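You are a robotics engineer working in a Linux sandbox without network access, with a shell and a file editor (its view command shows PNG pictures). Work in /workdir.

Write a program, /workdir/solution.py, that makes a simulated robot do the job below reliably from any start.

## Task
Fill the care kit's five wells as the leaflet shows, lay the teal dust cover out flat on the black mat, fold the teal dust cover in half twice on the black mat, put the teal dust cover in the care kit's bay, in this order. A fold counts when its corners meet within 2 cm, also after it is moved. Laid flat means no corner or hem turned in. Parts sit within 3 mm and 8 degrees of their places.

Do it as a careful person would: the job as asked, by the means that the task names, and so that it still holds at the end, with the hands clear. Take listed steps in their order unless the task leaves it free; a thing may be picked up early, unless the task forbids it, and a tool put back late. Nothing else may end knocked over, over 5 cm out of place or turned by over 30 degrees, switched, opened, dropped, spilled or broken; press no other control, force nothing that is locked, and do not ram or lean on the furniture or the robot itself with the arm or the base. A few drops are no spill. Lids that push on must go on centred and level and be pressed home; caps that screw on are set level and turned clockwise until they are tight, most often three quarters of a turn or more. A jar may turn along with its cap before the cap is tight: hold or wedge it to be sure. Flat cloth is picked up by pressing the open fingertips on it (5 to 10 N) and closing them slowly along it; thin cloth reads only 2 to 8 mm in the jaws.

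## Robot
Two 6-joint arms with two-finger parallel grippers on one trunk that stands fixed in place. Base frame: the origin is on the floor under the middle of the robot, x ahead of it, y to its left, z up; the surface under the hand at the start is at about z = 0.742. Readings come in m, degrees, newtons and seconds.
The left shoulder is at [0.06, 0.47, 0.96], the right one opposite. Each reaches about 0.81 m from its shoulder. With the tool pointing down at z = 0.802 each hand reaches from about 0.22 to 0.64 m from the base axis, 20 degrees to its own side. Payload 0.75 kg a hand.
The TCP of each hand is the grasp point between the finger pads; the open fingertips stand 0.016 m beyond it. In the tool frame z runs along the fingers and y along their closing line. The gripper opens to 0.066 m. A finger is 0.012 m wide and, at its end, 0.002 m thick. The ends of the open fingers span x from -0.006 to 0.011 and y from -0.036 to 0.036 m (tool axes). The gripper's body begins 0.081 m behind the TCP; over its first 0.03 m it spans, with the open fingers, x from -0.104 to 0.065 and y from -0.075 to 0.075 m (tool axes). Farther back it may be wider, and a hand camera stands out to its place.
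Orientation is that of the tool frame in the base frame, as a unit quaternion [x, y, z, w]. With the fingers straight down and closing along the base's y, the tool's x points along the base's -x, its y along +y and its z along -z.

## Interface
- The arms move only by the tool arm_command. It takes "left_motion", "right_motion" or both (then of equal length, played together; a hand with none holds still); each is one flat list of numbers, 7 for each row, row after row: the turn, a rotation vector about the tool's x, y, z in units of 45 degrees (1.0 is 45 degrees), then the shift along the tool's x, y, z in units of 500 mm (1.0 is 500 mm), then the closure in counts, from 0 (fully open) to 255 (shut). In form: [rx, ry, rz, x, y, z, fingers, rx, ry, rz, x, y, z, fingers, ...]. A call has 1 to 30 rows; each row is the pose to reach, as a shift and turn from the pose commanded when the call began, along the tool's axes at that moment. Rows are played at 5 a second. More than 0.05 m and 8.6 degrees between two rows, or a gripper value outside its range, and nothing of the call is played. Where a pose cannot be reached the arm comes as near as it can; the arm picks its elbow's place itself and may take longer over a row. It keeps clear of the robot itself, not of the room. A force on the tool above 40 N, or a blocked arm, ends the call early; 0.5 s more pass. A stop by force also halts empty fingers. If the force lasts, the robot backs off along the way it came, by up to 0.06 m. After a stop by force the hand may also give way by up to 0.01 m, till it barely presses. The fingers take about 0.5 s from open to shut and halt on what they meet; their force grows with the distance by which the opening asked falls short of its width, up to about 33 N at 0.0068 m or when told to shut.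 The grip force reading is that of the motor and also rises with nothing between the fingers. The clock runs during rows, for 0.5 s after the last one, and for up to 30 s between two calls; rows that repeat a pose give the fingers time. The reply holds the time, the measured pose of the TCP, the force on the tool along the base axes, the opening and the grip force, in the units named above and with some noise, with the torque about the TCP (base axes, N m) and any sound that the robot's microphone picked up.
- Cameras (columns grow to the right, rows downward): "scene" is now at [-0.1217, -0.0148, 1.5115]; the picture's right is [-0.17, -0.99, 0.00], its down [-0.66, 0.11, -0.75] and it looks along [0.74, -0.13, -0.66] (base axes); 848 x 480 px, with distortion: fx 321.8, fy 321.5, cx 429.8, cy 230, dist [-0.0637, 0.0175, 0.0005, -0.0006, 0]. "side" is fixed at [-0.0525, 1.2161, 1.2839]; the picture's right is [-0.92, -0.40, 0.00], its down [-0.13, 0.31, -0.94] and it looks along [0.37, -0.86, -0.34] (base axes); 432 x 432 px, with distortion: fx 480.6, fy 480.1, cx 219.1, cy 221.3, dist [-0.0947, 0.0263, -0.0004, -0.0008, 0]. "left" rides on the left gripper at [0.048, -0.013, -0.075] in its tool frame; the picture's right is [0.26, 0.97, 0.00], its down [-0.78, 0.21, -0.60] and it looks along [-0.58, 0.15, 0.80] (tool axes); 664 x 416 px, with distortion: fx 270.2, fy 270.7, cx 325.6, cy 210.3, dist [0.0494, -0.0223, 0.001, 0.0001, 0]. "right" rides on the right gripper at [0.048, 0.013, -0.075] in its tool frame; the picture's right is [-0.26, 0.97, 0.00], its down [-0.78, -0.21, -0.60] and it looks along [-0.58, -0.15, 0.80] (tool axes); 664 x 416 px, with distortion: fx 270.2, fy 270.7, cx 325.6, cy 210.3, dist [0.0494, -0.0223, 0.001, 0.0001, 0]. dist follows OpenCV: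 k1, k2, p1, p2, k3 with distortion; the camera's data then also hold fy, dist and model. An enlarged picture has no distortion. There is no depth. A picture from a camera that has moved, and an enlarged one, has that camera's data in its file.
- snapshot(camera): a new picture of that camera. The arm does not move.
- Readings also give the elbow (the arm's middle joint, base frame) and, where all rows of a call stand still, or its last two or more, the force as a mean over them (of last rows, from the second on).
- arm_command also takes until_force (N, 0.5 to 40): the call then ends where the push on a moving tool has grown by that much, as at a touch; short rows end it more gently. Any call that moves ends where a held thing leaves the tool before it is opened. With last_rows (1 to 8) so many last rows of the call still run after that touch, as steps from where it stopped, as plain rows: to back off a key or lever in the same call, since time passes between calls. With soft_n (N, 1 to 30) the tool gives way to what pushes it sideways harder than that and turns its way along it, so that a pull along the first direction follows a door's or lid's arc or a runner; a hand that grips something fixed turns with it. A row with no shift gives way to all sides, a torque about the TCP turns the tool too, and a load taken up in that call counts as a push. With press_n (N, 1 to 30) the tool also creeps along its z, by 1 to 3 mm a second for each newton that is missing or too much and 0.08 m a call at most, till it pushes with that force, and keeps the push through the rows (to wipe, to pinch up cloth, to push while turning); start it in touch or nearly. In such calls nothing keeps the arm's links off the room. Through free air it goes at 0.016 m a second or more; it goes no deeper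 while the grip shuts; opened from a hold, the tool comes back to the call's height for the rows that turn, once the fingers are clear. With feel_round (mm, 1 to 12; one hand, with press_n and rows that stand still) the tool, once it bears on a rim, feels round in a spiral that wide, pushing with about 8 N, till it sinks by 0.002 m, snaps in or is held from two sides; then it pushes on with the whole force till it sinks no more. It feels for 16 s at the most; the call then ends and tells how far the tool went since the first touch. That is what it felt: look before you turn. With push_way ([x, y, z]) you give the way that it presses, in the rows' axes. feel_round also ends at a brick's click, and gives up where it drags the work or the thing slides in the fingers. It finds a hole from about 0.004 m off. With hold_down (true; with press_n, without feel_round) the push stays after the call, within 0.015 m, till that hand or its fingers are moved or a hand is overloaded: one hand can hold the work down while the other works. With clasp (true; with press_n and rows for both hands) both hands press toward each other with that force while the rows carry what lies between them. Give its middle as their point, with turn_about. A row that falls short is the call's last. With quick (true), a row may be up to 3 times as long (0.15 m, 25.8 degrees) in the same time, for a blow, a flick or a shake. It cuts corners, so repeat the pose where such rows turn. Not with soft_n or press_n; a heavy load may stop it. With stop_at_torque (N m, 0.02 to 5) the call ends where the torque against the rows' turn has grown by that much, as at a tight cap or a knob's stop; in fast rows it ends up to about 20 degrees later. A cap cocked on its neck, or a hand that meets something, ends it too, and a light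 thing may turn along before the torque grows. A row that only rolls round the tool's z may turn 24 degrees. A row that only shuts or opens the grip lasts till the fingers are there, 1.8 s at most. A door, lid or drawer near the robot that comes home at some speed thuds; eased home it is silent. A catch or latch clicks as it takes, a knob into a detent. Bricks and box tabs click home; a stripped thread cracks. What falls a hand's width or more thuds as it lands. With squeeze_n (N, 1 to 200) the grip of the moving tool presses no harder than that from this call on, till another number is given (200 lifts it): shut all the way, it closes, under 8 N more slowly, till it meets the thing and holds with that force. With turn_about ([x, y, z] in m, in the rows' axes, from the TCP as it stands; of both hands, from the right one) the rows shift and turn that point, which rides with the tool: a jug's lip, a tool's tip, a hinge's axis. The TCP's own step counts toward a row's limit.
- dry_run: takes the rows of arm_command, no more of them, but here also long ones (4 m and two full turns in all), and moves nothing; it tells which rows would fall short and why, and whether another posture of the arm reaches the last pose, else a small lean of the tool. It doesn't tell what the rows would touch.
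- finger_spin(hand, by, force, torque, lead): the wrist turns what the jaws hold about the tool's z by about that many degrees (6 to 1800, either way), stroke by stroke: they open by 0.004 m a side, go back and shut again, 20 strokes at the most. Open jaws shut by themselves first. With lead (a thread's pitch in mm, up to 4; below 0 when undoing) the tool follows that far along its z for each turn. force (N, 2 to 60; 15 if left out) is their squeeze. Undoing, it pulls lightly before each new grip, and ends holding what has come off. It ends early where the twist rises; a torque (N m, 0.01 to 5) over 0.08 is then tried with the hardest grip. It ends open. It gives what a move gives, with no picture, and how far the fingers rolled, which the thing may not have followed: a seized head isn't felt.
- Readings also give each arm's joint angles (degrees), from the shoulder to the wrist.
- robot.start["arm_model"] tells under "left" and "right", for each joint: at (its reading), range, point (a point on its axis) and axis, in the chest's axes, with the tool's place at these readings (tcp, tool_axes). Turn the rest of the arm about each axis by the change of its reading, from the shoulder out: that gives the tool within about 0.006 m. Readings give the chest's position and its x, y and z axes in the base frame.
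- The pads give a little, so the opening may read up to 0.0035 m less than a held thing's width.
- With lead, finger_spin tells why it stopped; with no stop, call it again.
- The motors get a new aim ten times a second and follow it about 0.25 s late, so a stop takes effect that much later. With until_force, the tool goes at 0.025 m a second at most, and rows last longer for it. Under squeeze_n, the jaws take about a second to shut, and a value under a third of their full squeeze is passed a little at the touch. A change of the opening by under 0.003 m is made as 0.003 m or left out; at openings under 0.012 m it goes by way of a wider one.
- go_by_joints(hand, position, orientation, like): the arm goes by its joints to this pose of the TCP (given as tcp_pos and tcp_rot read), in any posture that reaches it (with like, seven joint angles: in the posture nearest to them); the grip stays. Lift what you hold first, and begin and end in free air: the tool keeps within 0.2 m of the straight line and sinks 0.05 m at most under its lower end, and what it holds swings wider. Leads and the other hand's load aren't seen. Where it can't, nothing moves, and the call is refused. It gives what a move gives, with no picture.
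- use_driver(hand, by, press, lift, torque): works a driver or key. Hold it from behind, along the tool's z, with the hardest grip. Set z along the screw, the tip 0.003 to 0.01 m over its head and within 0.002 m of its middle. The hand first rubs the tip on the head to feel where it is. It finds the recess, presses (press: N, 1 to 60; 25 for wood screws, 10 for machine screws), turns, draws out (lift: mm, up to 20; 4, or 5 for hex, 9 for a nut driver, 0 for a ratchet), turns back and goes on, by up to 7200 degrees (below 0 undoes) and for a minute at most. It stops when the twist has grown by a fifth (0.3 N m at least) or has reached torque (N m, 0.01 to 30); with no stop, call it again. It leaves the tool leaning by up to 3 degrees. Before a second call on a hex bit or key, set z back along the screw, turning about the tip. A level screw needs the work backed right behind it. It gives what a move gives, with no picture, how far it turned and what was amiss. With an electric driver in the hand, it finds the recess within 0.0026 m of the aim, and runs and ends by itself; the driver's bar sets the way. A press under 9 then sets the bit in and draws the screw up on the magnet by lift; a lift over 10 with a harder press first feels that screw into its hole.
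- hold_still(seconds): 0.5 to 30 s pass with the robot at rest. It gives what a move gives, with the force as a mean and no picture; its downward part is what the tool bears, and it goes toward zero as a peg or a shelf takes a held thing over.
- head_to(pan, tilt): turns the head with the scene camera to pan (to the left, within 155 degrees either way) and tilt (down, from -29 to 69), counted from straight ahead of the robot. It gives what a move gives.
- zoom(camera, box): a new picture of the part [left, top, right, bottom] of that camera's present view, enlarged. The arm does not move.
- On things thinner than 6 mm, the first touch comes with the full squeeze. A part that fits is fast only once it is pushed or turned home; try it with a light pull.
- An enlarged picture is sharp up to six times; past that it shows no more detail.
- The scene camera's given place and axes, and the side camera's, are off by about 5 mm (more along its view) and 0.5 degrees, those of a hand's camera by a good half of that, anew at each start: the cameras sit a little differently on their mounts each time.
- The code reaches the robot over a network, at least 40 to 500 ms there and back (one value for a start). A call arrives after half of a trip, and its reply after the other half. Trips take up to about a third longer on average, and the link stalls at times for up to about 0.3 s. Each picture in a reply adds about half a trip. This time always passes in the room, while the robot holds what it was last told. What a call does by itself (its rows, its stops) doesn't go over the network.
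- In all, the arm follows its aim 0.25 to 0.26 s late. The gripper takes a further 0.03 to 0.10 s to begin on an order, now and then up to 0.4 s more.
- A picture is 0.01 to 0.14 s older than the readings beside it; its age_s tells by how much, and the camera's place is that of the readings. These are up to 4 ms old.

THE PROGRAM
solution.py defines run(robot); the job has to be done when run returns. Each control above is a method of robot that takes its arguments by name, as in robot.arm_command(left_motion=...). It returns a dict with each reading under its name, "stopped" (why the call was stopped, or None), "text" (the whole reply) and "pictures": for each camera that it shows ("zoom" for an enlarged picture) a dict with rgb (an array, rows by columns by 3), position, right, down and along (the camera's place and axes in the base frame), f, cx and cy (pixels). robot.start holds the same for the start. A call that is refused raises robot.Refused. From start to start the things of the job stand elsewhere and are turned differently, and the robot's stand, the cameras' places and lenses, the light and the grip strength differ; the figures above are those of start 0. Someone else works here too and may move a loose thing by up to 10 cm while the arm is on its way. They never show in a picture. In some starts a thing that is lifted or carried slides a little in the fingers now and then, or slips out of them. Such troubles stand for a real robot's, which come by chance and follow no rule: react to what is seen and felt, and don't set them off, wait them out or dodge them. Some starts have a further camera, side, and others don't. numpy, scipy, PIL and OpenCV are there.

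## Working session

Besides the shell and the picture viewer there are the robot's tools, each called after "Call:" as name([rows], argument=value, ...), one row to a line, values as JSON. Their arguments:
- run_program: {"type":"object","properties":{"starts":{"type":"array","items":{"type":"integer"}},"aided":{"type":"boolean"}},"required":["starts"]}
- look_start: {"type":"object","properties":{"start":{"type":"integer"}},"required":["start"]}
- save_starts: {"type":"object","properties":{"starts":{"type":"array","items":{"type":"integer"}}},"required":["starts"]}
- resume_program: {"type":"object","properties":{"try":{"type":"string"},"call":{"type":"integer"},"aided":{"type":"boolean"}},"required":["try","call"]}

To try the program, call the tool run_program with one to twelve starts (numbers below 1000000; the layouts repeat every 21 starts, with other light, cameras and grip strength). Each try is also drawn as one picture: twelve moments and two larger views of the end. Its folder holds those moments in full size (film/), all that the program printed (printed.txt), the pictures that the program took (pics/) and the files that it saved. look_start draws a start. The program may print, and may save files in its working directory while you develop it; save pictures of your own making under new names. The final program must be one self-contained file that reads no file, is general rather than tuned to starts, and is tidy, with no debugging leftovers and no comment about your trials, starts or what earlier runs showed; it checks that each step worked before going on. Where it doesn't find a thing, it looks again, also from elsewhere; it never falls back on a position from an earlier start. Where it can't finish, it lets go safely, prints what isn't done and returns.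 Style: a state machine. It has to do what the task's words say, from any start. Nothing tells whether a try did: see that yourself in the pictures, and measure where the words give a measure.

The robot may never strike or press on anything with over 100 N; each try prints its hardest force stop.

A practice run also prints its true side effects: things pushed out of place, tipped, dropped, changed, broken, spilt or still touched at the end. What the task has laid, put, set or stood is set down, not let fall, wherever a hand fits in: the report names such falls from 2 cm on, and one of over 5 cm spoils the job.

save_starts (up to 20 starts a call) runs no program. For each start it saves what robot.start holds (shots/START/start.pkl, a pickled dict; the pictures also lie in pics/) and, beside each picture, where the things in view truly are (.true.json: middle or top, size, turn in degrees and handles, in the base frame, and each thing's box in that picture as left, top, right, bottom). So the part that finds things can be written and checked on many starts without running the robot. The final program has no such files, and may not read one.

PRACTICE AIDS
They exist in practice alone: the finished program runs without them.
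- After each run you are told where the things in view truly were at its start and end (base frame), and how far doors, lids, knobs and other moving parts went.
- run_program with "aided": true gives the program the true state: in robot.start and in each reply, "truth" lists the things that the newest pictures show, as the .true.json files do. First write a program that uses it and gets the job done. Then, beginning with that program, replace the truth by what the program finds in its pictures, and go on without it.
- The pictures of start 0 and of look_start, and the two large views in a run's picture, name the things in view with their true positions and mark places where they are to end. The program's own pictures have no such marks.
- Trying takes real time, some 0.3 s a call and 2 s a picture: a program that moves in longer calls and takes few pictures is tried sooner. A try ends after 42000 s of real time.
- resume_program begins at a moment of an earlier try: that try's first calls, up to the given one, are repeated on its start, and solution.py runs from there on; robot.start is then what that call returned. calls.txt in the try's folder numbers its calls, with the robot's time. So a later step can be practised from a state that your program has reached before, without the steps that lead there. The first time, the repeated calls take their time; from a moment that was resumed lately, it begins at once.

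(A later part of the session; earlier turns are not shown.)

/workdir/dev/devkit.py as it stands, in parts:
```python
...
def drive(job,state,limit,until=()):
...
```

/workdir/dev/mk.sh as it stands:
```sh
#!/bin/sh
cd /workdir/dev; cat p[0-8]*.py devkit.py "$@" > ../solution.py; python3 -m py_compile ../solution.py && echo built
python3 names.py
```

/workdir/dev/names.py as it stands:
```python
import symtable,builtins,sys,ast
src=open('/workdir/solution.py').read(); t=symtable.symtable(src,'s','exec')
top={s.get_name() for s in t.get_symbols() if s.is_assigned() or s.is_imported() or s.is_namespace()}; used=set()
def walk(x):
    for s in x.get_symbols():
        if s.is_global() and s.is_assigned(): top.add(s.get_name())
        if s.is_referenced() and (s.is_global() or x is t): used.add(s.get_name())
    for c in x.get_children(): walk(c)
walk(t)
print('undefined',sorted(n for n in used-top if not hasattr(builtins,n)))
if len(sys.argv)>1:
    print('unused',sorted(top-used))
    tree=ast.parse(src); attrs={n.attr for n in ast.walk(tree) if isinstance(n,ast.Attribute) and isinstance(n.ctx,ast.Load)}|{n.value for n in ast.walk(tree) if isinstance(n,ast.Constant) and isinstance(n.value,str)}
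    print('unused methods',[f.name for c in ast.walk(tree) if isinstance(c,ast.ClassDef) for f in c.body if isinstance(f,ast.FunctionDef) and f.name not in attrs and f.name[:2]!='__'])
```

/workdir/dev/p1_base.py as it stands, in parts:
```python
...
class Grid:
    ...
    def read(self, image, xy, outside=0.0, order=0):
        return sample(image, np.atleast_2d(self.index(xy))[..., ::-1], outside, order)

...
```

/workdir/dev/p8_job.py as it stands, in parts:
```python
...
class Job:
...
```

```bash
cd /workdir/dev; cat exp45.py; cat devkit.py; cat p7_stroke.py
```

```text
_hook=hook
def near_truth(job,p,d,r=70):
    C=mine(job); R=np.c_[(C[:,:2]-p)@np.array([d,normal_of(d)]).T,C[:,2]-MAT_Z]*1e3
    return {i:v.round().astype(int).tolist() for i,v in enumerate(R) if length(v)<r}
def outside_view(job,name,side,tag):
    out=unit(sum(job.outward(side))); arm=job.rig[name]
    try:
        travel(job.rig,{name:upright(arm,at(job.corners[side]+.02*out,MAT_Z+.085),heading(-out))},job.blocks,FULL_OPENING,.83)
        keep(job,job.rig.look(name),tag,corner=job.corners[side],side=side,ahead=job.ahead,mat=(job.mat.centre,job.mat.turn))
    except Trouble as e: print('view',e)
def hook(*a):
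    try: hook1(*a)
    except Trouble as e: print('hook',e)
    except Exception:
        import traceback; print(traceback.format_exc())
def hook1(kind,*a):
    if kind=='stroke':
        rig,S,tag=a
        if tag=='lifted': keep(JOB,rig.look(next(iter(S))),tag)
        for n,s in S.items():
            if tag=='down': print('  STROKE',n,'out %.0f az %.0f tilt %d steep %.0f'%(heading(s.out),s.azimuth,s.tilt,np.degrees(s.steepest)),'corners',near_truth(JOB,s.corner,s.out))
            if tag=='shut': print('    shut tip',((rig[n].tip-at(s.pin,MAT_Z))*1e3).round(1),'F',rig[n].force)
            if tag=='lifted': print('    lifted',n,'w %.1f z %.0f'%(rig[n].opening*1e3,(rig[n].tip[2]-MAT_Z)*1e3),near_truth(JOB,rig[n].tip[:2],s.out))
    elif kind=='picture': job,cam,tag=a; keep(job,cam,tag,corners=dict(job.corners),ahead=job.ahead,mat=(job.mat.centre,job.mat.turn))
    elif kind=='flat': job,c,t=a; print('  FLAT',[(near_truth(job,p,np.array([1.,0])),((q-p)*1e3).round().tolist()) for p,q in zip(c,t)])
    elif kind=='corner': job,n,seen=a; print('  corner',n,'moved',((seen-job.corners[n])*1e3).round(),near_truth(job,seen,np.array([1.,0]),50))
    elif kind=='landed':
        job,sides,tag=a
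        if tag=='landed': job.rig.look('scene')
        else: job.see_near_hem(list(sides.values()))
        for n,side in sides.items(): print('    %s %s tip'%(tag,side),((job.rig[n].tip-at(job.corners[side],MAT_Z))*1e3).round(),near_truth(job,job.corners[side],np.array([1.,0])))
        if tag=='ironed':
            for n,side in sides.items(): outside_view(job,n,side,'eye'+side[0])
    elif kind=='laid_in': job=a[0]; keep(job,job.rig.look('right'),'laid'); print('    laid',near_truth(job,job.rig['right'].tip[:2],way(-45),400))
    else: _hook(kind,*a)
def run(robot):
    global JOB
    spy,job,rig=quick_setup(robot); JOB=job; PICS.clear()
    if drive(job,'next_item',450,('inspect',))!='inspect':
        job.blocks=dev_blocks(job)
    if drive(job,'inspect',spy.t+280,('fold_once',))=='fold_once': drive(job,'fold_once',spy.t+250,('recover',))

# ================= DEV
import pickle, time, os, json, io, glob
np.set_printoptions(precision=4,suppress=True,linewidth=200)
class Spy:
    def __init__(s,robot): s._r=robot; s.start=robot.start; s.Refused=robot.Refused; s.n=0; s.truth=robot.start.get('truth'); s.t=robot.start.get('t',0); s.last=robot.start
    def __getattr__(s,k):
        f=getattr(s._r,k)
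        def g(**kw):
            s.n+=1; r=f(**kw)
            if r.get('truth'): s.truth=r['truth']
            if 't' in r: s.t=r['t']; s.last=r
            if r.get('stopped'): print('   [stopped]',s.n,r['stopped'])
            for line in str(r.get('text','')).split('\n'):
                if 'out of reach' in line and k!='dry_run': print('   [reply]',s.n,line[:200])
            for key in r:
                if 'short' in key or 'sound' in key or 'hear' in key: print('   [reply]',s.n,key,r[key])
            return r
        return g
    def thing(s,n):
        for t in s.truth or []:
            if n in t['name']: return t
LOG=[]
def keep(job,cam,tag,**kw):
    d=dict(cam.__dict__); d.update(tag=tag,n=job.rig.robot.n,truth=job.rig.robot.truth,poses={h:(*job.rig[h].pose,job.rig[h].opening) for h in HANDS},**kw)
    with open('log.pkl','ab') as f: pickle.dump(d,f)
    return cam
def start_key(robot):
    s=robot.start['pictures']['scene']; return '%.1f_%.1f_%.1f'%(s['f'],s['cx'],s['cy'])
def ckpt(job,**kw):
    rig=job.rig; spy=rig.robot; rig.robot=None; head=rig.head
    if head is not None: rig.head=copy.copy(head); rig.head.rgb=None
    with open('ckpt_%d.pkl'%spy.n,'wb') as f: pickle.dump(dict(key=np.r_[spy.t,spy.last['left_tcp_pos'],spy.last['right_tcp_pos']],n=spy.n,blob=dumps(job),kw=kw),f)
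    rig.robot=spy; rig.head=head
class _P(pickle.Pickler):
    def persistent_id(s,o):
        if isinstance(o,type) and globals().get(o.__name__) is o and o.__module__==Job.__module__: return o.__name__
class _U(pickle.Unpickler):
    def persistent_load(s,n): return globals()[n]
def dumps(o):
    b=io.BytesIO(); _P(b,protocol=2).dump(o); return b.getvalue()
def loads(b): return _U(io.BytesIO(b)).load()
def resumed(robot):
    st=robot.start; key=np.r_[st['t'],st['left_tcp_pos'],st['right_tcp_pos']]; best=None
    for fn in glob.glob('/workdir/runs/*/ckpt_*.pkl'):
        d=pickle.load(open(fn,'rb')); e=abs(d['key']-key)@np.r_[.01,np.ones(6)]
        if best is None or e<best[0]: best=e,fn,d
    print('resumed from',best[:2]); job=loads(best[2]['blob']); spy=Spy(robot); spy.n=best[2]['n']; job.rig.robot=spy; job.rig.note(dict(st,stopped=None)); job.kw=best[2]['kw']
    return spy,job,job.rig
def use_cal(job,fn):
    d=pickle.load(open(fn,'rb')); rig=job.rig
    for h in HANDS: rig[h].fit=d[h]
    job.mat=Mat(*d['mat']); rig.head_turn,rig.head_shift=d['head']; rig.look('scene')
def quick_setup(robot):
    if robot.start['t']>0: return resumed(robot)
    spy=Spy(robot); job=Job(spy); rig=job.rig; fn='/workdir/dev/cache/cal_%s.pkl'%start_key(robot)
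    job.survey()
    if os.path.exists(fn): use_cal(job,fn)
    else:
        job.calibrate(); d={h:rig[h].fit for h in HANDS}; d['mat']=(job.mat.centre,job.mat.turn); d['head']=(rig.head_turn,rig.head_shift)
        pickle.dump(d,open('cal_%s.pkl'%start_key(robot),'wb'))
    return spy,job,rig
def dev_blocks(job):
    c=job.mat.centre; job.kit=Kit([.3285,c[1]-.395],0)
    return [job.kit.block]+[block_of(ITEMS[k],job.kit.seat(k)) for k in range(5)]+(find_leaflet(job.rig.head,job.mat) or [Block(c+[.33,0.03],.85,half=(.1,.25)),Block(c+[.37,0.03],1.01,half=(.08,.25))])
def gaps(job,tag):
    t=job.rig.robot.thing('cover')
    if t is None: return print(tag,'no truth')
    C=np.array(t['own_corners']); D=length(C[:,None]-C[None]); P=length(C[:,None,:2]-C[None,:,:2])
    print('G %-9s n%d t%.0f top %.3f rel %s max %.0f plan %.0f sides %s w %s'%(tag,job.rig.robot.n,job.rig.robot.t,t['top_z'],np.round((C-np.r_[C[:,:2].mean(0),MAT_Z])*1e3).astype(int).tolist(),D.max()*1e3,P.max()*1e3,np.round(length(C-np.roll(C,-1,0))*1e3).astype(int),[round(job.rig[h].opening*1e3,1) for h in HANDS]))
def mine(job):
    """true corners in the program's frame"""
    C=own(job.rig.robot); c=job.mat.centre[1]; c=min((.12,.07,-.08,-.18),key=lambda v:abs(v-c)); return np.c_[job.mat.place(C[:,:2]-[.48,c]),C[:,2]]
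def frame(job,tag,origin=None,bay=False):
    if job.rig.robot.thing('cover') is None or job.along is None or tag in('ridge','hanging'): return
    C=mine(job); F=np.array([job.along,job.out]) if not(bay or tag=='laid') else np.array([[0,1],[-SIDE[job.turner],0]])
    o=C[:,:2].mean(0) if origin is None else origin[:2]; R=np.c_[(C[:,:2]-o)@F.T,C[:,2]-MAT_Z]*1e3
    if tag=='strip':
        i=int(np.argmin(C[:,0])); job.order=[i,i^1,3-(i^1),3-i]
    R=R[getattr(job,'order',[0,1,2,3])]; print('F %-8s'%tag,R.round().astype(int).tolist(),'w',[round(job.rig[h].opening*1e3,1) for h in HANDS])
def own(spy): return np.array(spy.thing('cover')['own_corners'])
def status(rig,h,goal=None,tag=''):
    a=rig[h]; p,R=a.pose
    print('%s n%d t%.1f %s tip'%(tag,rig.robot.n,rig.robot.t,h[0]),a.tip,'' if goal is None else 'err %s %s dq %s'%(((p-goal[0])*1e3).round(1),np.degrees(rotvec(R@goal[1].T)).round(1),np.degrees(a.q-a.solve(*goal,a.q)).round(2)),'F',a.force,'w',a.opening,lean(rig,h))

import builtins
def print(*a,**k):
    with open('out.txt','a') as f: builtins.print(*a,**k,file=f)
def cover(spy):
    t=spy.thing('cover')
    return None if t is None else 'open %.2f top %.3f corners %s'%(t['lies_open'],t['top_z'],t['own_corners'])
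_send=Rig.send
def _logged_send(self,tracks,**o):
    ok=_send(self,tracks,**o)
    with open('joints.pkl','ab') as f:
        pickle.dump(dict(n=self.robot.n,ok=ok,moved=list(tracks),**{h:(self[h].aim.copy(),self[h].q.copy(),self[h].force,np.array(self.robot.last[h+'_torque']),self[h].adrift,self[h].jacobian(*[self[h].chain(self[h].q)[i] for i in (0,2,3)]),self[h].load(*[self[h].chain(self[h].q)[i] for i in (0,2,3)])) for h in HANDS}),f)
    return ok
Rig.send=_logged_send
def variant(tag):
    for k in range(100):
        try: os.mkdir('/workdir/dev/cache/var_%s_%d'%(tag,k)); return k
        except FileExistsError: pass
def lean(rig,h): R=rig[h].pose[1]; return 'bank %.2f tilt %.2f'%(np.degrees(np.arcsin(R[2,1])),np.degrees(np.arcsin(R[2,0])))
def corners_txt(spy):
    t=spy.thing('cover')
    if t is None: return None
    C=np.array(t['own_corners']); return 'open %.2f top %.3f %s sides %s diag %s'%(t['lies_open'],t['top_z'],C.tolist(),length(C-np.roll(C,-1,0)).round(3),length(C[:2]-C[2:]).round(3))
PICS={'hover':False,'down':False,'lift':True}
def item_truth(spy,k):
    t=spy.thing(('tub','bottle','tap tube','gun','vial')[k] if k else 'grease tub'); return t and (t['centre'],t['tilt'])
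def in_hand(job):
    t=item_truth(job.rig.robot,job.number); l=job.load
    return t and 'true-believed %s tilt %s believed %.1f'%(((np.array(t[0])-middle_of(l.item,l.place))*1e3).round(0),t[1],np.degrees(np.arccos(min(1,l.place.axis[2]))))
def hook(kind,*a):
    if kind=='kit': job,cam,sh=a; keep(job,cam,'kit'); print('  kit',job.kit.centre,round(job.kit.turn,2),sh.round(2),'true bay',(job.rig.robot.thing('bay') or {}).get('top'))
    elif kind=='left': keep(a[0],a[1],'left')
    elif kind=='seated' and (length(a[2])>.004 or a[3]<.38): job,k,d,sh=a; print('  seated?',k,(d*1e3).round(1),round(sh,2),item_truth(job.rig.robot,k))
    elif kind=='found':
        job,k,f=a
        if job.places[k].axis[2]<.99 or max(x[0] for x in f)<1.5: print('  found',k,[round(x[0],2) for x in f],job.places[k],item_truth(job.rig.robot,k))
    elif kind=='plan': v=a[0].move; print('  PLAN',a[0].number,v.name,'packs' if v.packs else v.goal,'lean %.0f az %.0f > %.0f'%(np.degrees(np.arccos(min(1,-v.take[2,2]))),azimuth_of(v.take),azimuth_of(v.put)))
    elif kind=='grasp': job,cam,p,q,sh=a; keep(job,cam,'grasp%d%s'%(job.number,job.move.name[0])); print('  hover shift',((q.foot-p.foot)*1e3).round(1),'share %.2f'%sh,q.axis,item_truth(job.rig.robot,job.number))
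    elif kind=='at': job,pose=a; print('  at err',((job.load.arm.pose[0]-pose[0])*1e3).round(1),'hold',job.load.foot,job.load.axis)
    elif kind=='over': job,cam=a; keep(job,cam,'over%d%s'%(job.number,job.move.name[0]),load=tuple(job.load.place)); print('  over w %.4f'%job.load.arm.opening,in_hand(job))
    elif kind=='review': l,m,f,sw=a; print('  review match %.2f slide %.1f swing %d'%(m,(f-l.foot)@l.axis*1e3,sw))
    elif kind in('held','home'):
        job=a[0]; cam=a[1]; keep(job,cam,'%s%d%s'%(kind,job.number,job.move.name[0]),load=tuple(job.load.place)); print('  ',kind,in_hand(job))
    elif kind=='astray': rig,h,q=a; print('  ASTRAY',h,np.degrees(rig[h].q-q).round(1))
    elif kind=='wells': job,k,sh=a; print('  wells',((k.seat(job.number).foot-job.kit.seat(job.number).foot)*1e3).round(1),round(k.turn-job.kit.turn,2),sh.round(2))
    elif kind=='lowered': job,p=a; l=job.load; print('  lowered %.3f err'%p.foot[2],((l.place.foot-p.foot)*1e3).round(1),'tilt',np.degrees(l.place.axis[:2]).round(1),'F',l.arm.force,'w',l.arm.opening)
    elif kind=='felt': print('  FELT',in_hand(a[0]))
    elif kind in('hover','down','shut','lift'):
        rig,P=a
        for h,p in P.items():
            if kind=='hover': print('  PINCH',h,'cost %.2f'%p.cost,p.point,'w %.3f az %.0f tilt %.0f'%(p.opening,p.azimuth,p.tilt),p.layers,p.still)
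            else: status(rig,h,None,'  '+kind+' off %s'%((rig[h].pose[0]-p.pose(.035*(kind=='lift'),None if kind=='down' else 0)[0])*1e3).round(1))
            if PICS.get(kind): keep(JOB,rig.look(h),kind+h[0])
    elif kind=='open':
        rig,P=a; print('  opened',corners_txt(rig.robot))
        for h in P: keep(JOB,rig.look(h),kind+h[0])
    elif kind=='see':
        job,cam,tag=a; keep(job,cam,tag); print('SEE',tag,job.rig.robot.n,corners_txt(job.rig.robot),'area',job.cloth and round(job.cloth.area,4))
        if tag in('strip','rough','packet'): gaps(job,tag); print('   rect',job.cloth.rectangle())
    elif kind=='stage': gaps(a[0],a[1]); frame(a[0],a[1])
    elif kind=='note': print('  ',*a)
    elif kind=='eye':
        job,h,tag=a; keep(job,job.rig.look(h),tag,along=job.along,out=job.out,turner=h,mat=(job.mat.centre,job.mat.turn)); frame(job,tag,job.rig[h].tip)
    elif kind=='both':
        job,h,tag=a; tip=job.rig[h].tip; kw=dict(along=job.along,out=job.out,tail=job.tail,turner=h,mat=(job.mat.centre,job.mat.turn))
        keep(job,job.rig.enlarge(np.array([tip+[dx,dy,dz] for dx in(-.08,.08) for dy in(-.1,.1) for dz in(-.02,.03)])),tag+'H',**kw)
        keep(job,job.rig.look(h),tag,**kw); frame(job,tag,tip)
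    elif kind=='corner':
        job,cam,tag,near,c=a; keep(job,cam,tag); F=np.array([job.along,job.out]); print('  corner',tag,'-guess',((c-near)@F.T*1e3).round()); frame(job,tag,c)
    elif kind=='stack':
        job,tag=a; C=mine(job); c=C.mean(0); frame(job,tag,None,tag=='bay')
        if length(C-c).max()<.06:
            keep(job,job.rig.enlarge(at(c[:2]+[[-.08,-.1],[.06,.1],[-.08,.1],[.06,-.1]],MAT_Z)),'stack'+tag)
            if tag=='bay':
                travel(job.rig,{'right':leaned(job.rig['right'],at(c[:2]+[.035,-.03],MAT_Z+.075),attitude(-45))},job.blocks,FULL_OPENING); keep(job,job.rig.look('right'),'close'); job.park()
    elif kind=='jib':
        job,O,ex,ey=a; F=np.array([at(ex,0),at(unit(ey),0),UP]); O=at(O,MAT_Z)
        print('  JIB tip',(F@(job.rig['right'].tip-O)*1e3).round().astype(int),'corners',((own(job.rig.robot)-O)@F.T*1e3).round().astype(int).tolist())
    elif kind=='half':
        job=a[0]; m=(job.rig['left'].tip+job.rig['right'].tip)/2; keep(job,job.rig.enlarge(np.array([m+[dx,dy,dz] for dx in(-.17,.15) for dy in(-.27,.27) for dz in(0,-.1)])),'half'); gaps(job,'half')
    elif kind=='ridge':
        gaps(a[0],'ridge')
    elif kind=='hanging' and not PICS.get('hanging'): gaps(a[0],'hanging')
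    elif kind=='hanging':
        job=a[0]; m=(job.rig['left'].tip+job.rig['right'].tip)/2; d=job.rig['left'].tip-m; d=d+unit(d)*.04; keep(job,job.rig.enlarge(np.array([m+d+[0,0,.02],m-d+[0,0,.02],m+d+[-.02,0,-.19],m-d+[-.02,0,-.19]])),'hanging'); gaps(job,'hanging')
    elif kind=='hung':
        job=a[0]; y=job.mat.centre[1]; keep(job,job.rig.enlarge(np.array([[.205,y-.28,1.02],[.205,y+.28,1.02],[.205,y,.72]])),'hung'); print('HUNG',corners_txt(job.rig.robot),[job.rig[h].opening for h in HANDS])
    elif kind=='laid':
        job=a[0]; C=mine(job); print('LAID',[(np.round((C[np.argmin(length(C-job.rig[h].tip))]-job.rig[h].tip)*[1,SIDE[h],1]*1e3).tolist(),round(job.rig[h].opening*1e3,1)) for h in HANDS])
    elif kind=='folded':
        job,goals=a
        for h in goals: status(job.rig,h,None,'  folded goal %s'%goals[h]); keep(job,job.rig.look(h),'folded'+h[0])
        print('  ',corners_txt(job.rig.robot))
    elif kind=='bay':
        job=a[0]; x,y=job.kit.bay; keep(job,job.rig.enlarge(at([[x-.25,y-.16],[x-.25,y+.16],[x+.2,y-.16],[x+.2,y+.16]],MAT_Z)),'bay'); print('BAY',corners_txt(job.rig.robot)); gaps(job,'bay')
ITEM_STATES=('next_item','search','plan_item','grasp','deliver','set_down','insert','recover_item')
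def drive(job,state,limit,until=()):
    global JOB; JOB=job; spy=job.rig.robot; import traceback; fails=0
    while state and spy.t<limit and state not in until:
        print('== STATE',state,spy.n,'t %.0f'%spy.t); ckpt(job,state=state)
        try: state=getattr(job,state)()
        except Trouble as e:
            print('SLIP' if isinstance(e,Slip) else 'TROUBLE',e); fails+=1
            state=None if state.startswith('recover') or fails>9 else 'recover_item' if state in ITEM_STATES else 'recover'
        except Exception: print(traceback.format_exc()); break
    print('== END',state,spy.n,spy.t); ckpt(job,state=state); return state
def clear_items(job):
    rig=job.rig; arm=rig['left']; c=job.mat.centre[1]; P=[]
    for k in range(5):
        t=item_truth(rig.robot,k)
        if t and t[0][1]<c+.42: P.append((np.array(t[0][:2]),ITEMS[k].radius))
    path=[]
    for p,r in sorted(P,key=lambda e:-e[0][1]):
        w=ITEMS[0].radius; a=p-[0,r+.018]; b=np.array([np.clip(p[0],.33,.66),c+.45])
        path+=[leaned(arm,at(s,z),attitude(-90,0),.58) for s,z in((a,.87),(a,.752),(b,.752),(b-[0,.02],.87))]
    if not path: return
    try:
        travel(rig,{'left':path[0]},job.blocks,.006)
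        for i in range(0,len(path),4):
            if not rig.move({'left':path[i:i+4]},.22): rig.move({'left':[lifted(arm,arm.pose,.9)]})
    except Trouble as e: print('clear',e)
    job.park()


class Stroke:
    """One finger pins the layers down, by bite inside a corner, while the other sweeps along the way out to its tip."""

    def __init__(self, arm, corner, out, bite, layers, steepest, still, tilt):
        self.arm, self.corner, self.out, self.bite = arm, corner, out, bite
        self.steepest, self.still, self.tilt = math.radians(steepest), still, tilt
        self.pin, self.pile = corner - bite * out, min(LAYER * layers, 0.007)
        self.azimuth, self.widest = heading(out) + 90 * still, min(bite + 0.011, 0.062)

    def pose(self, opening, sweeping=0.0, rise=0.0):
        """The pose at this opening, with the sweeping finger so high above the mat, or as near to that as it comes."""
        bank = float(np.clip(math.atan2(self.pile - sweeping, max(opening, 0.004)), -self.steepest, self.steepest))
        height = self.pile - opening * math.sin(bank) / 2 + 0.002 * abs(math.sin(bank))
        height += 0.005 * abs(math.sin(math.radians(self.tilt))) + rise
        return tip_pose(at(self.pin + self.out * opening * math.cos(bank) / 2, MAT_Z + height),
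                        attitude(self.azimuth, self.tilt, self.still * math.degrees(bank)))

    def carried(self, spot, height, turn):
        """The pose with the shut fingers at this spot, turned by so much and as upright as the reach allows."""
        return leaned(self.arm, at(spot, MAT_Z + height), attitude(self.azimuth + turn), 0.58)


def plan_stroke(rig, name, corner, out, bite, layers, blocks, onward=None):
    """The best stroke for this hand at the corner; onward gives the poses that it must then be able to go through."""
    arm, options, bank = rig[name], [], min(6 * layers, 24)
    for off, share, still, tilt in itertools.product(range(-32, 33, 8), (1, 0.75, 0.5), (1, -1), range(-48, 49, 4)):
        stroke = Stroke(arm, corner, way(heading(out) + off), bite, layers, share * bank, still, tilt)
        swing = wrap(stroke.azimuth - arm.bearing(corner))
        if abs(swing) < 165 and arm.stretch(*stroke.pose(0.0)) < 0.588:
            poses = [stroke.pose(opening) for opening in (stroke.widest, 0.015, 0.0)]
            stretch = max(arm.stretch(*pose) for pose in poses)
            cost = (off / 14) ** 2 + 4 * (1 - share) + (tilt / 25) ** 2 + (swing / 80) ** 2 + 80 * max(stretch - 0.57, 0)
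            options += [(cost, stroke, poses)] * bool(stretch < 0.588)
    for bend, (_, stroke, poses) in itertools.product((0.5, 0.3), sorted(options, key=lambda option: option[0])):
        if any(hand_gap(pose, opening, blocks) < 0.004 or least_gap([DECK], pose[0] + BODY_POINTS @ pose[1].T) < 0.02
               for pose, opening in zip(poses, (stroke.widest, 0.015, 0.0))):
            continue
        postures = [arm.posture(*pose) for pose in poses]
        if all(q is not None and abs(q[5]) < 2.88 and q[4] > bend and forearm_gap(arm, q, blocks) > 0.01 for q in postures):
            try:
                if onward is not None:
                    rig.trace({name: onward(stroke)}, 0.2, 60, {name: postures[-1]})
                return stroke
            except Trouble:
                continue
    raise Trouble(f"the {name} hand cannot work at the corner at {np.round(corner, 3)}")


def play_strokes(rig, strokes, keys):
    """Takes the hands through keys of (rows to get there, share of the widest opening, the sweeping finger's
    height over the pinning one or None for on the mat, height of both, force)."""
    tracks, shares = {}, []
    for name, stroke in strokes.items():
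        arm, postures = rig[name], [rig[name].q]
        marks = np.array([(share, 0.0 if over is None else stroke.pile + over, *rest) for _, share, over, *rest in keys])
        steps = np.vstack([np.linspace(a, b, key[0] + 1)[1:] for a, b, key in zip(marks, marks[1:], keys[1:])])
        for share, sweeping, rise, _ in steps:
            q = arm.solve(*stroke.pose(share * stroke.widest, sweeping, rise), postures[-1])
            postures.append(postures[-1] if q is None else q)
        tracks[name], shares = rig.aims(name, postures), steps[:, 0]
        for row, q, (share, _, _, force) in zip(tracks[name], postures[1:], steps):
            pos, _, points, ways = arm.chain(q)
            row[:6] -= force * Arm.jacobian(pos, points, ways)[2] / STIFFNESS
            row[6] = counts(share * stroke.widest)
    done = 0
    while done < len(shares) and not rig.send({name: track[done:] for name, track in tracks.items()}):
        reached = np.mean([rig[name].opening / stroke.widest for name, stroke in strokes.items()])
        done = max(done + 3, int(np.argmin(abs(shares - reached))))


def scoop_again(rig, strokes):
    """Closes the pressing fingertips slowly, so that they gather up the corner, and lifts it a little."""
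    hook("stroke", rig, strokes, "down")
    play_strokes(rig, strokes, [(0, 1, None, 0, PRESS), (14, 0, None, 0, 0.7 * PRESS)])
    rig.jaws(strokes, 0.0)
    hook("stroke", rig, strokes, "shut")
    for _ in range(3):
        if rig.move({name: [stroke.pose(0.0, stroke.pile, 0.025)] for name, stroke in strokes.items()}, 0.05):
            break
    hook("stroke", rig, strokes, "lifted")


def scoop(rig, strokes, blocks):
    travel(rig, {name: stroke.pose(stroke.widest, 0.0, 0.03) for name, stroke in strokes.items()}, blocks,
           {name: stroke.widest for name, stroke in strokes.items()})
    play_strokes(rig, strokes, [(0, 1, None, 0.03, 0), (5, 1, None, 0, 0), (1, 1, None, 0, PRESS)])
    scoop_again(rig, strokes)


def iron(rig, strokes, blocks):
    """Pins the cloth with shut fingers and opens them, so that one strokes the corner out flat."""
    travel(rig, {name: stroke.pose(0.0, stroke.pile, 0.04) for name, stroke in strokes.items()}, blocks, 0.0, 0.8)
    play_strokes(rig, strokes, [(0, 0, 0, 0.04, 0), (5, 0, 0, 0, 0), (1, 0, 0, 0, PRESS)])
    play_strokes(rig, strokes, [(0, 0, 0, 0, PRESS), (3, 0.3, 0.003, 0, PRESS), (7, 1, 0.003, 0, PRESS)])
    rig.move({name: [stroke.pose(stroke.widest, stroke.pile, 0.045)] for name, stroke in strokes.items()}, 0.08)
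    hook("stroke", rig, strokes, "ironed")


def mirrored(direction, crease):
    return 2 * (direction @ crease) * crease - direction


def flip_path(stroke, goal, crease, height):
    """Poses that turn a scooped corner over a crease of this direction and set its tip on the goal."""
    out = mirrored(stroke.out, crease)
    end, turn = goal - stroke.bite * out, wrap(heading(-out) - heading(stroke.out))
    return [stroke.carried(stroke.pin + share * (end - stroke.pin), 2 * stroke.pile + 0.003 + rise * height,
                           turn * min(1.0, 1.15 * share)) for share, rise in ARC]
```

```bash
cd /workdir/dev; sed -n 300,362p p8_job.py; cat p7_pinch.py
```

```text
                break
        seen = self.load.place
        self.places[self.number] = Place(at(seen.foot, goal.foot[2]), goal.axis)
        self.release(clear_opening(ITEMS[self.number]))
        return "plan_item" if stands(goal) and self.tries[self.number] == 1 else "next_item"

    def feel_for_well(self):
        """Lets the foot of the load circle on the rim till it sinks; True if it has."""
        rig, load, name = self.rig, self.load, self.move.name
        rig.move({name: [load.arm.pose]})
        rig.send({name: [np.r_[load.arm.aim, load.arm.grip]] * 3}, press_n=9, feel_round=4, push_way=(-load.axis).tolist())
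        load.arm.aim, load.arm.adrift = load.arm.q - load.arm.play(load.arm.q)[0], True
        hook("felt", self)
        return not load.review(rig.look(name)) and load.place.foot[2] < WELL_Z - 0.003

    def insert(self):
        """Lowers the container into its well, feeling for it if it meets the rim, and presses it home."""
        rig, number, load, name = self.rig, self.number, self.load, self.move.name
        for height, rows in ((0.015, 3), (0.007, 2)):
            self.lower(self.kit.seat(number, WELL_Z + height), rows)
        rig.settle({name: load.pose_for(self.kit.seat(number, WELL_Z + 0.005), self.move.put)}, 0.0008, 2)
        blocked = any(self.lower(self.kit.seat(number, WELL_Z - depth), 2) > 0.0027 for depth in (0.0, 0.0035, 0.008))
        if not blocked or self.feel_for_well():
            for depth in (0.002, 0.005):
                if self.lower(Place(at(load.place.foot, FLOOR_Z - depth), UP), 3) > 0.002:
                    break
            camera = rig.look(name)
            hook("home", self, camera)
            if not load.review(camera) and load.place.foot[2] < FLOOR_Z + 0.012:
                self.places[number] = self.kit.seat(number)
                self.packed.add(number)
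                self.release(clear_opening(load.item, True))
                self.blocks = self.around(None) + [self.kit.block]
                return "next_item"
        self.tries[number] += 1
        if self.tries[number] >= 7:
            raise Trouble(f"the {load.item.name} does not go into its well")
        return "deliver"

    def recover_item(self):
        """Puts back what the hand still holds, and starts on the container afresh."""
        if self.load is not None and self.load.held():
            place = self.places[self.number]
            self.bring(Place(place.foot + 0.02 * UP, place.axis), self.move.take)
            self.move = self.move._replace(goal=place, put=self.move.take, packs=False)
            self.set_down()
        elif self.load is not None:
            self.release(clear_opening(self.load.item))
            self.rig.wait(2.0)
        return "next_item"

    # ------------------------------------------------------------ spreading the cloth

    def see_cloth(self, tag):
        for grow in ((0.04, 0.08), (0.2, 0.45)):
            camera = self.rig.enlarge(at(self.mat.place((MAT_HALF + grow) * [[-1, -1], [1, -1], [1, 1], [-1, 1]]), MAT_Z))
            self.cloth = find_cloth(camera)
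            hook("see", self, camera, tag)
            if self.cloth is not None and (self.holder or not self.cloth.cut_off):
                break
        if self.cloth is None:
            raise Trouble("the dust cover is not in sight")
        return self.cloth

# ---------------------------------------------------------------- handling the cloth

STIFFNESS = np.array([340.0, 340.0, 340.0, 100.0, 100.0, 100.0])  # N m a radian, for each joint
PRESS = 7.0
LAYER = 0.002
DECK = Block((0.0, 0.0), 0.895, half=(0.157, 0.8))  # the robot's own
# Turning cloth over: share of the way, and of the greatest height.
ARC = ((0.06, 0.38), (0.2, 0.8), (0.5, 1.0), (0.72, 0.8), (0.87, 0.42), (0.955, 0.16), (1.0, 0.0))


class Slip(Trouble):
    """What a hand held has left it."""


class Pinch:
    """Where and how a hand pinches cloth.

    layers counts the cloth under the finger on the tool's -y and +y side; still is the side (-1 or 1) whose
    finger stays put while the other sweeps, or 0 if both move.
    """

    def __init__(self, point, azimuth, tilt, opening, layers, still=0, cost=0.0):
        self.point, self.azimuth, self.tilt, self.opening = np.array(point[:2], float), azimuth, tilt, opening
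        self.layers, self.still, self.cost = layers, still, cost
        self.base = MAT_Z

    def pose(self, rise=0.0, opening=None):
        """The tool's pose once the jaws have closed to this opening."""
        opening = max(self.opening if opening is None else opening, 2 * LAYER * max(*self.layers, 1))
        low, high = (max(LAYER * count - 0.001, 0.0006) for count in self.layers)
        bank = float(np.clip((high - low) / opening, -0.12, 0.12))
        centre = self.point + self.still * way(self.azimuth + 90) * (self.opening - opening) / 2
        level = (low + high) / 2 + self.still * (high - low - bank * opening) / 2
        level += 0.005 * abs(math.sin(math.radians(self.tilt)))
        return tip_pose(at(centre, self.base + level + rise), attitude(self.azimuth, self.tilt, math.degrees(bank)))

    def shut(self):
        """Where the fingers meet."""
        return self.point + self.still * way(self.azimuth + 90) * self.opening / 2


def azimuth_of(axes):
    return heading(axes[:, 1]) - 90


def upright(arm, tip, azimuth):
    """The pose with the fingers' ends at tip, as upright as the reach and as near the azimuth as the wrist allows."""
    bearing = arm.bearing(tip)
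    return leaned(arm, np.asarray(tip, float), attitude(bearing + np.clip(wrap(azimuth - bearing), -120, 120)))


def pinch_options(arm, point, jaw_way, opening, layers, still, blocks, cost=0.0):
    """The ways, best first, in which the arm can pinch with jaws that close along jaw_way."""
    options = []
    for flip in (1, -1):
        azimuth = jaw_way - 90 * flip
        swing = wrap(azimuth - arm.bearing(point))
        for tilt in (-40, -34, -28, -20, -10, 0, 10, 20, 28, 34, 40) if abs(swing) < 165 else ():
            plan = Pinch(point, azimuth, tilt, opening, layers[::flip], still * flip)
            stretch = [arm.stretch(*plan.pose(0.0, width)) for width in (opening, 0.0)]
            plan.cost = cost + (tilt / 25) ** 2 + (swing / 80) ** 2 + max(0, max(stretch) - 0.57) * 80
            if min(stretch) > 0.24 and max(stretch) < 0.588:
                options.append(plan)
    for plan in sorted(options, key=lambda plan: plan.cost):
        if hand_gap(plan.pose(), opening, blocks) > 0.005:
            q = arm.posture(*plan.pose())
            if q is not None and abs(q[5]) < 2.88 and q[4] > 0.3 and forearm_gap(arm, q, blocks) > 0.01:
                yield plan


def plan_pinch(arm, outline, spot, jaw_way, blocks, weight, facing):
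    """The best way for this arm to pinch the cloth at the spot, with jaws closing about along jaw_way; or None.

    If facing is a point, the hand's azimuth has to be toward it.
    """
    plans = []
    for off in sorted(range(-60, 61, 10), key=abs):
        cost = weight * (off / 20) ** 2
        if all(cost < plan.cost for plan in plans):
            point, opening = outline.bite(spot, jaw_way + off, 0.056)
            layers = (outline.inside(point + np.outer([-1, 1], way(jaw_way + off)) * opening / 2) > 0).astype(int)
            options = pinch_options(arm, point, jaw_way + off, opening, layers, layers[1] - layers[0], blocks, cost)
            plans += itertools.islice((plan for plan in options
                                       if facing is None or way(plan.azimuth) @ unit(facing[:2] - spot) > -0.1), 1)
    return min(plans, key=lambda plan: plan.cost, default=None)


def plan_tip_pinch(arm, outline, tip, blocks, facing=None):
    """A pinch astride a pointed tip, or across the edge of a blunt one."""
    pointed = tip.angle < 118
    spot = tip.point + tip.inward * (0.022 if tip.angle < 85 else 0.016)
    return plan_pinch(arm, outline, spot, heading(tip.inward) + 90 * pointed, blocks, 1.0 if pointed else 0.3, facing)


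def holds(arm):
    return arm.grip > 250 and arm.opening > 0.0003


def pressed(rig, postures, openings, forces):
    """Rows that follow the postures while the jaws change and the fingertips press down with these forces."""
    tracks = {}
    for name, track in postures.items():
        tracks[name] = rig.aims(name, track, openings.get(name))
        for row, q, force in zip(tracks[name], track[1:], np.linspace(*forces, len(track))[1:]):
            pos, _, points, ways = rig[name].chain(q)
            row[:6] -= force * Arm.jacobian(pos, points, ways)[2] / STIFFNESS
    return tracks


def touch_down(rig, poses, force):
    """Lowers the fingertips to these poses and presses; returns the postures at which they touch."""
    descent = rig.trace({name: [pose] for name, pose in poses.items()}, 0.035, 36)
    tracks = pressed(rig, descent, {}, (0.0, 0.0))
    for name, track in tracks.items():
        pos, _, points, ways = rig[name].chain(descent[name][-1])
        track.append(track[-1] - np.r_[force * Arm.jacobian(pos, points, ways)[2] / STIFFNESS, 0])
    rig.send(tracks)
    return {name: track[-1] for name, track in descent.items()}


def pinch(rig, plans, blocks):
    """Presses the open fingertips down, closes them slowly and lifts a little; returns the hands that hold cloth."""
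    travel(rig, {name: plan.pose(0.035) for name, plan in plans.items()}, blocks,
           {name: plan.opening for name, plan in plans.items()})
    return pinch_here(rig, plans)


def pinch_here(rig, plans):
    hook("hover", rig, plans)
    postures = {name: [q] for name, q in touch_down(rig, {name: plan.pose() for name, plan in plans.items()}, PRESS).items()}
    hook("down", rig, plans)
    for share in np.linspace(1, 0, 17)[1:]:
        for name, plan in plans.items():
            q = rig[name].solve(*plan.pose(0.0, share * plan.opening), postures[name][-1])
            postures[name].append(postures[name][-1] if q is None else q)
    tracks = pressed(rig, postures, dict.fromkeys(plans, 0.0), (PRESS, 0.7 * PRESS))
    while tracks and not rig.send(tracks):
        done = max(int(min(np.interp(-rig[name].opening, [-plan.opening, 0], [0, 16]) for name, plan in plans.items())),
                   20 - len(next(iter(tracks.values()))))
        tracks = {name: track[done - 16:] for name, track in tracks.items()} if done < 16 else None
    hook("shut", rig, plans)
    rig.jaws(plans, 0.0)
    for _ in range(3):
        if rig.move({name: [plan.pose(0.035, 0.0)] for name, plan in plans.items()}, speed=0.05, opening=0.0):
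            break
    hook("lift", rig, plans)
    return [name for name in plans if holds(rig[name])]


def carry_along(rig, postures, holders=None):
    """Moves hands, of which these or all hold something, and goes on after a stop as long as they still hold it."""
    for _ in range(4):
        arrived = rig.follow(postures)
        if not all(holds(rig[name]) for name in holders or postures):
            raise Slip("the load slipped out of the fingers")
        if arrived:
            return
        done = int(np.argmin(sum(length(np.array(track) - rig[name].q) for name, track in postures.items())))
        postures = {name: [rig[name].q] + track[min(done + 1, len(track) - 1):] for name, track in postures.items()}
    raise Trouble(f"the hand keeps being stopped: {rig.stopped}")


def carry(rig, paths, speed=0.13):
    carry_along(rig, rig.trace(paths, speed, 36))


def let_go(rig, aways, opening=0.03):
    """Opens the jaws, each toward the given direction while its other finger stays put, and lifts them clear."""
    starts = {}
    for name, away in aways.items():
        axes = rig[name].pose[1]
        shift = axes[:, 1] * float(np.clip(3 * (at(away, 0.0) @ axes[:, 1]), -1, 1)) * opening / 2
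        starts[name] = rig[name].tip + at(shift, max(shift[2], 0.0) + 0.001), axes
    rig.move({name: [leaned(rig[name], tip, axes, 0.588)] for name, (tip, axes) in starts.items()}, 0.02, opening=opening)
    rig.move({name: [leaned(rig[name], tip + at(aways[name] * out, up), axes, 0.588) for out, up in ((0.004, 0.025), (0.01, 0.06))]
              for name, (tip, axes) in starts.items()}, speed=0.08, opening=opening)


def flat_axes(side, direction, dip, roll=0.0):
    """Tool axes for a flat grip from the left or the right: one finger above the other, pointing down by dip."""
    return attitude(side * direction, 90 - dip) @ rot([0, 0, -side * math.radians(90 + roll)])


def draw_out(rig, names, opening=0.018):
    """Opens leaning jaws above their lower fingers, and draws them back from the cloth."""
    paths = {}
    for name in names:
        tip, axes = rig[name].tip, rig[name].pose[1]
        tip = tip + axes[:, 1] * np.clip(3 * axes[2, 1], -1, 1) * opening / 2
        paths[name] = [leaned(rig[name], tip - back * axes[:, 2], axes, 0.588) for back in (0.0, 0.07)]
    rig.move({name: path[:1] for name, path in paths.items()}, 0.02, opening=opening)
    rig.move({name: path[1:] for name, path in paths.items()}, 0.06)


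def pointing_in(arm, tip, dip, roll):
    """The pose at tip in which the fingers point across to the other side, as far as the reach allows."""
    for direction in range(-90, -44, 2):
        axes = flat_axes(SIDE[arm.name], direction, dip, roll)
        if arm.stretch(*tip_pose(tip, axes)) < 0.58:
            break
    return leaned(arm, np.asarray(tip), axes, 0.582)
```

```bash
cd /workdir/dev; python3 - <<'E'
s=open('exp45.py').read()
s=s.replace("""    if drive(job,'next_item',450""","""    if robot.start['t']>0:
        fresh=Job.__init__; d=dict(job.__dict__); r=job.rig
        for k,v in dict(ahead=None,corners=None).items(): job.__dict__.setdefault(k,v)
        st=job.kw.get('state','inspect')
        if st=='fold_once': st='inspect'
        drive(job,st,spy.t+300,('recover',)); return
    if drive(job,'next_item',450""")
open('exp45.py','w').write(s)
E
./mk.sh exp45.py
```

```text
built
undefined []
```

Call:
resume_program(try="086_start4", call=61, aided=true)

```text
start 4: the program ran to its end; ended at 175 s after 0 calls; force stops 0; side effects: kit taps on the floor; picture: runs/094_start4/film.png
truly, at the start (base frame, m): small grease tub middle [0.618, 0.352, 0.764], turned -72.0 degrees; oil dropper bottle middle [0.356, 0.219, 0.789], turned 28.0 degrees; spare tap tube middle [0.398, 0.281, 0.784], turned -112.0 degrees; push grease gun middle [0.501, 0.252, 0.789], turned -107.0 degrees; fuse vial middle [0.628, 0.201, 0.768], turned 5.0 degrees; teal dust cover middle [0.516, -0.122, 0.766], its own corners [[0.553, -0.078, 0.743], [0.619, -0.152, 0.745], [0.474, -0.091, 0.777], [0.375, -0.097, 0.743]], 18% lying open; black mat top [0.48, -0.08, 0.742], turned -90.0 degrees; care kit's bay top [0.515, -0.475, 0.744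], turned -90.0 degrees
truly, at the end (base frame, m): small grease tub middle [0.62, 0.398, 0.764], turned -79.0 degrees; oil dropper bottle middle [0.356, 0.434, 0.757], turned -2.0 degrees; push grease gun middle [0.4, 0.461, 0.754], turned 166.0 degrees; fuse vial middle [0.634, 0.243, 0.748], turned -9.0 degrees; teal dust cover middle [0.475, -0.082, 0.743], its own corners [[0.622, 0.138, 0.753], [0.309, 0.133, 0.743], [0.327, -0.304, 0.745], [0.636, -0.295, 0.743]], 99% lying open; black mat top [0.48, -0.08, 0.742], turned -90.0 degrees; care kit's bay top [0.515, -0.475, 0.744], turned -90.0 degrees; care kit case middle [0.482, -0.475, 0.757], turned -90.0 degrees
```

```bash
cd /workdir; cat runs/094_start4/out.txt; cat runs/094_start4/printed.txt | tail
```

```text
resumed from (np.float64(0.0), '/workdir/runs/091_start4/ckpt_65.pkl')
== STATE flat 65 t 175
Traceback (most recent call last):
  File "solution.py", line 2485, in drive
    try: state=getattr(job,state)()
               ~~~~~~~^^^^^^^^^^^
AttributeError: 'Job' object has no attribute 'flat'

== END flat 65 174.9
```

```bash
cd /workdir/dev; sed -i "s/if st=='fold_once': st='inspect'/if st in('fold_once','flat'): st='inspect'/" exp45.py; ./mk.sh exp45.py
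```

```text
built
undefined []
```

Call:
resume_program(try="086_start4", call=61, aided=true)

```text
start 4: the program ran to its end; ended at 485 s after 104 calls; force stops 0; side effects: kit taps on the floor; kit cover is still touched; picture: runs/095_start4/film.png
truly, at the start (base frame, m): small grease tub middle [0.618, 0.352, 0.764], turned -72.0 degrees; oil dropper bottle middle [0.356, 0.219, 0.789], turned 28.0 degrees; spare tap tube middle [0.398, 0.281, 0.784], turned -112.0 degrees; push grease gun middle [0.501, 0.252, 0.789], turned -107.0 degrees; fuse vial middle [0.628, 0.201, 0.768], turned 5.0 degrees; teal dust cover middle [0.516, -0.122, 0.766], its own corners [[0.553, -0.078, 0.743], [0.619, -0.152, 0.745], [0.474, -0.091, 0.777], [0.375, -0.097, 0.743]], 18% lying open; black mat top [0.48, -0.08, 0.742], turned -90.0 degrees; care kit's bay top [0.515, -0.475, 0.744], turned -90.0 degrees
truly, at the end (base frame, m): small grease tub middle [0.62, 0.398, 0.764], turned -79.0 degrees; oil dropper bottle middle [0.356, 0.434, 0.757], turned -2.0 degrees; push grease gun middle [0.4, 0.461, 0.754], turned 166.0 degrees; fuse vial middle [0.634, 0.243, 0.748], turned -9.0 degrees; teal dust cover middle [0.476, -0.19, 0.801], its own corners [[0.542, -0.157, 0.743], [0.514, -0.321, 0.937], [0.409, -0.149, 0.743], [0.444, 0.021, 0.773]], 32% lying open; black mat top [0.48, -0.08, 0.742], turned -90.0 degrees; care kit's bay top [0.515, -0.475, 0.744], turned -90.0 degrees; care kit case middle [0.482, -0.475, 0.757], turned -90.0 degrees; care kit leaflet middle [0.805, -0.076, 0.873], turned -93.0 degrees
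```

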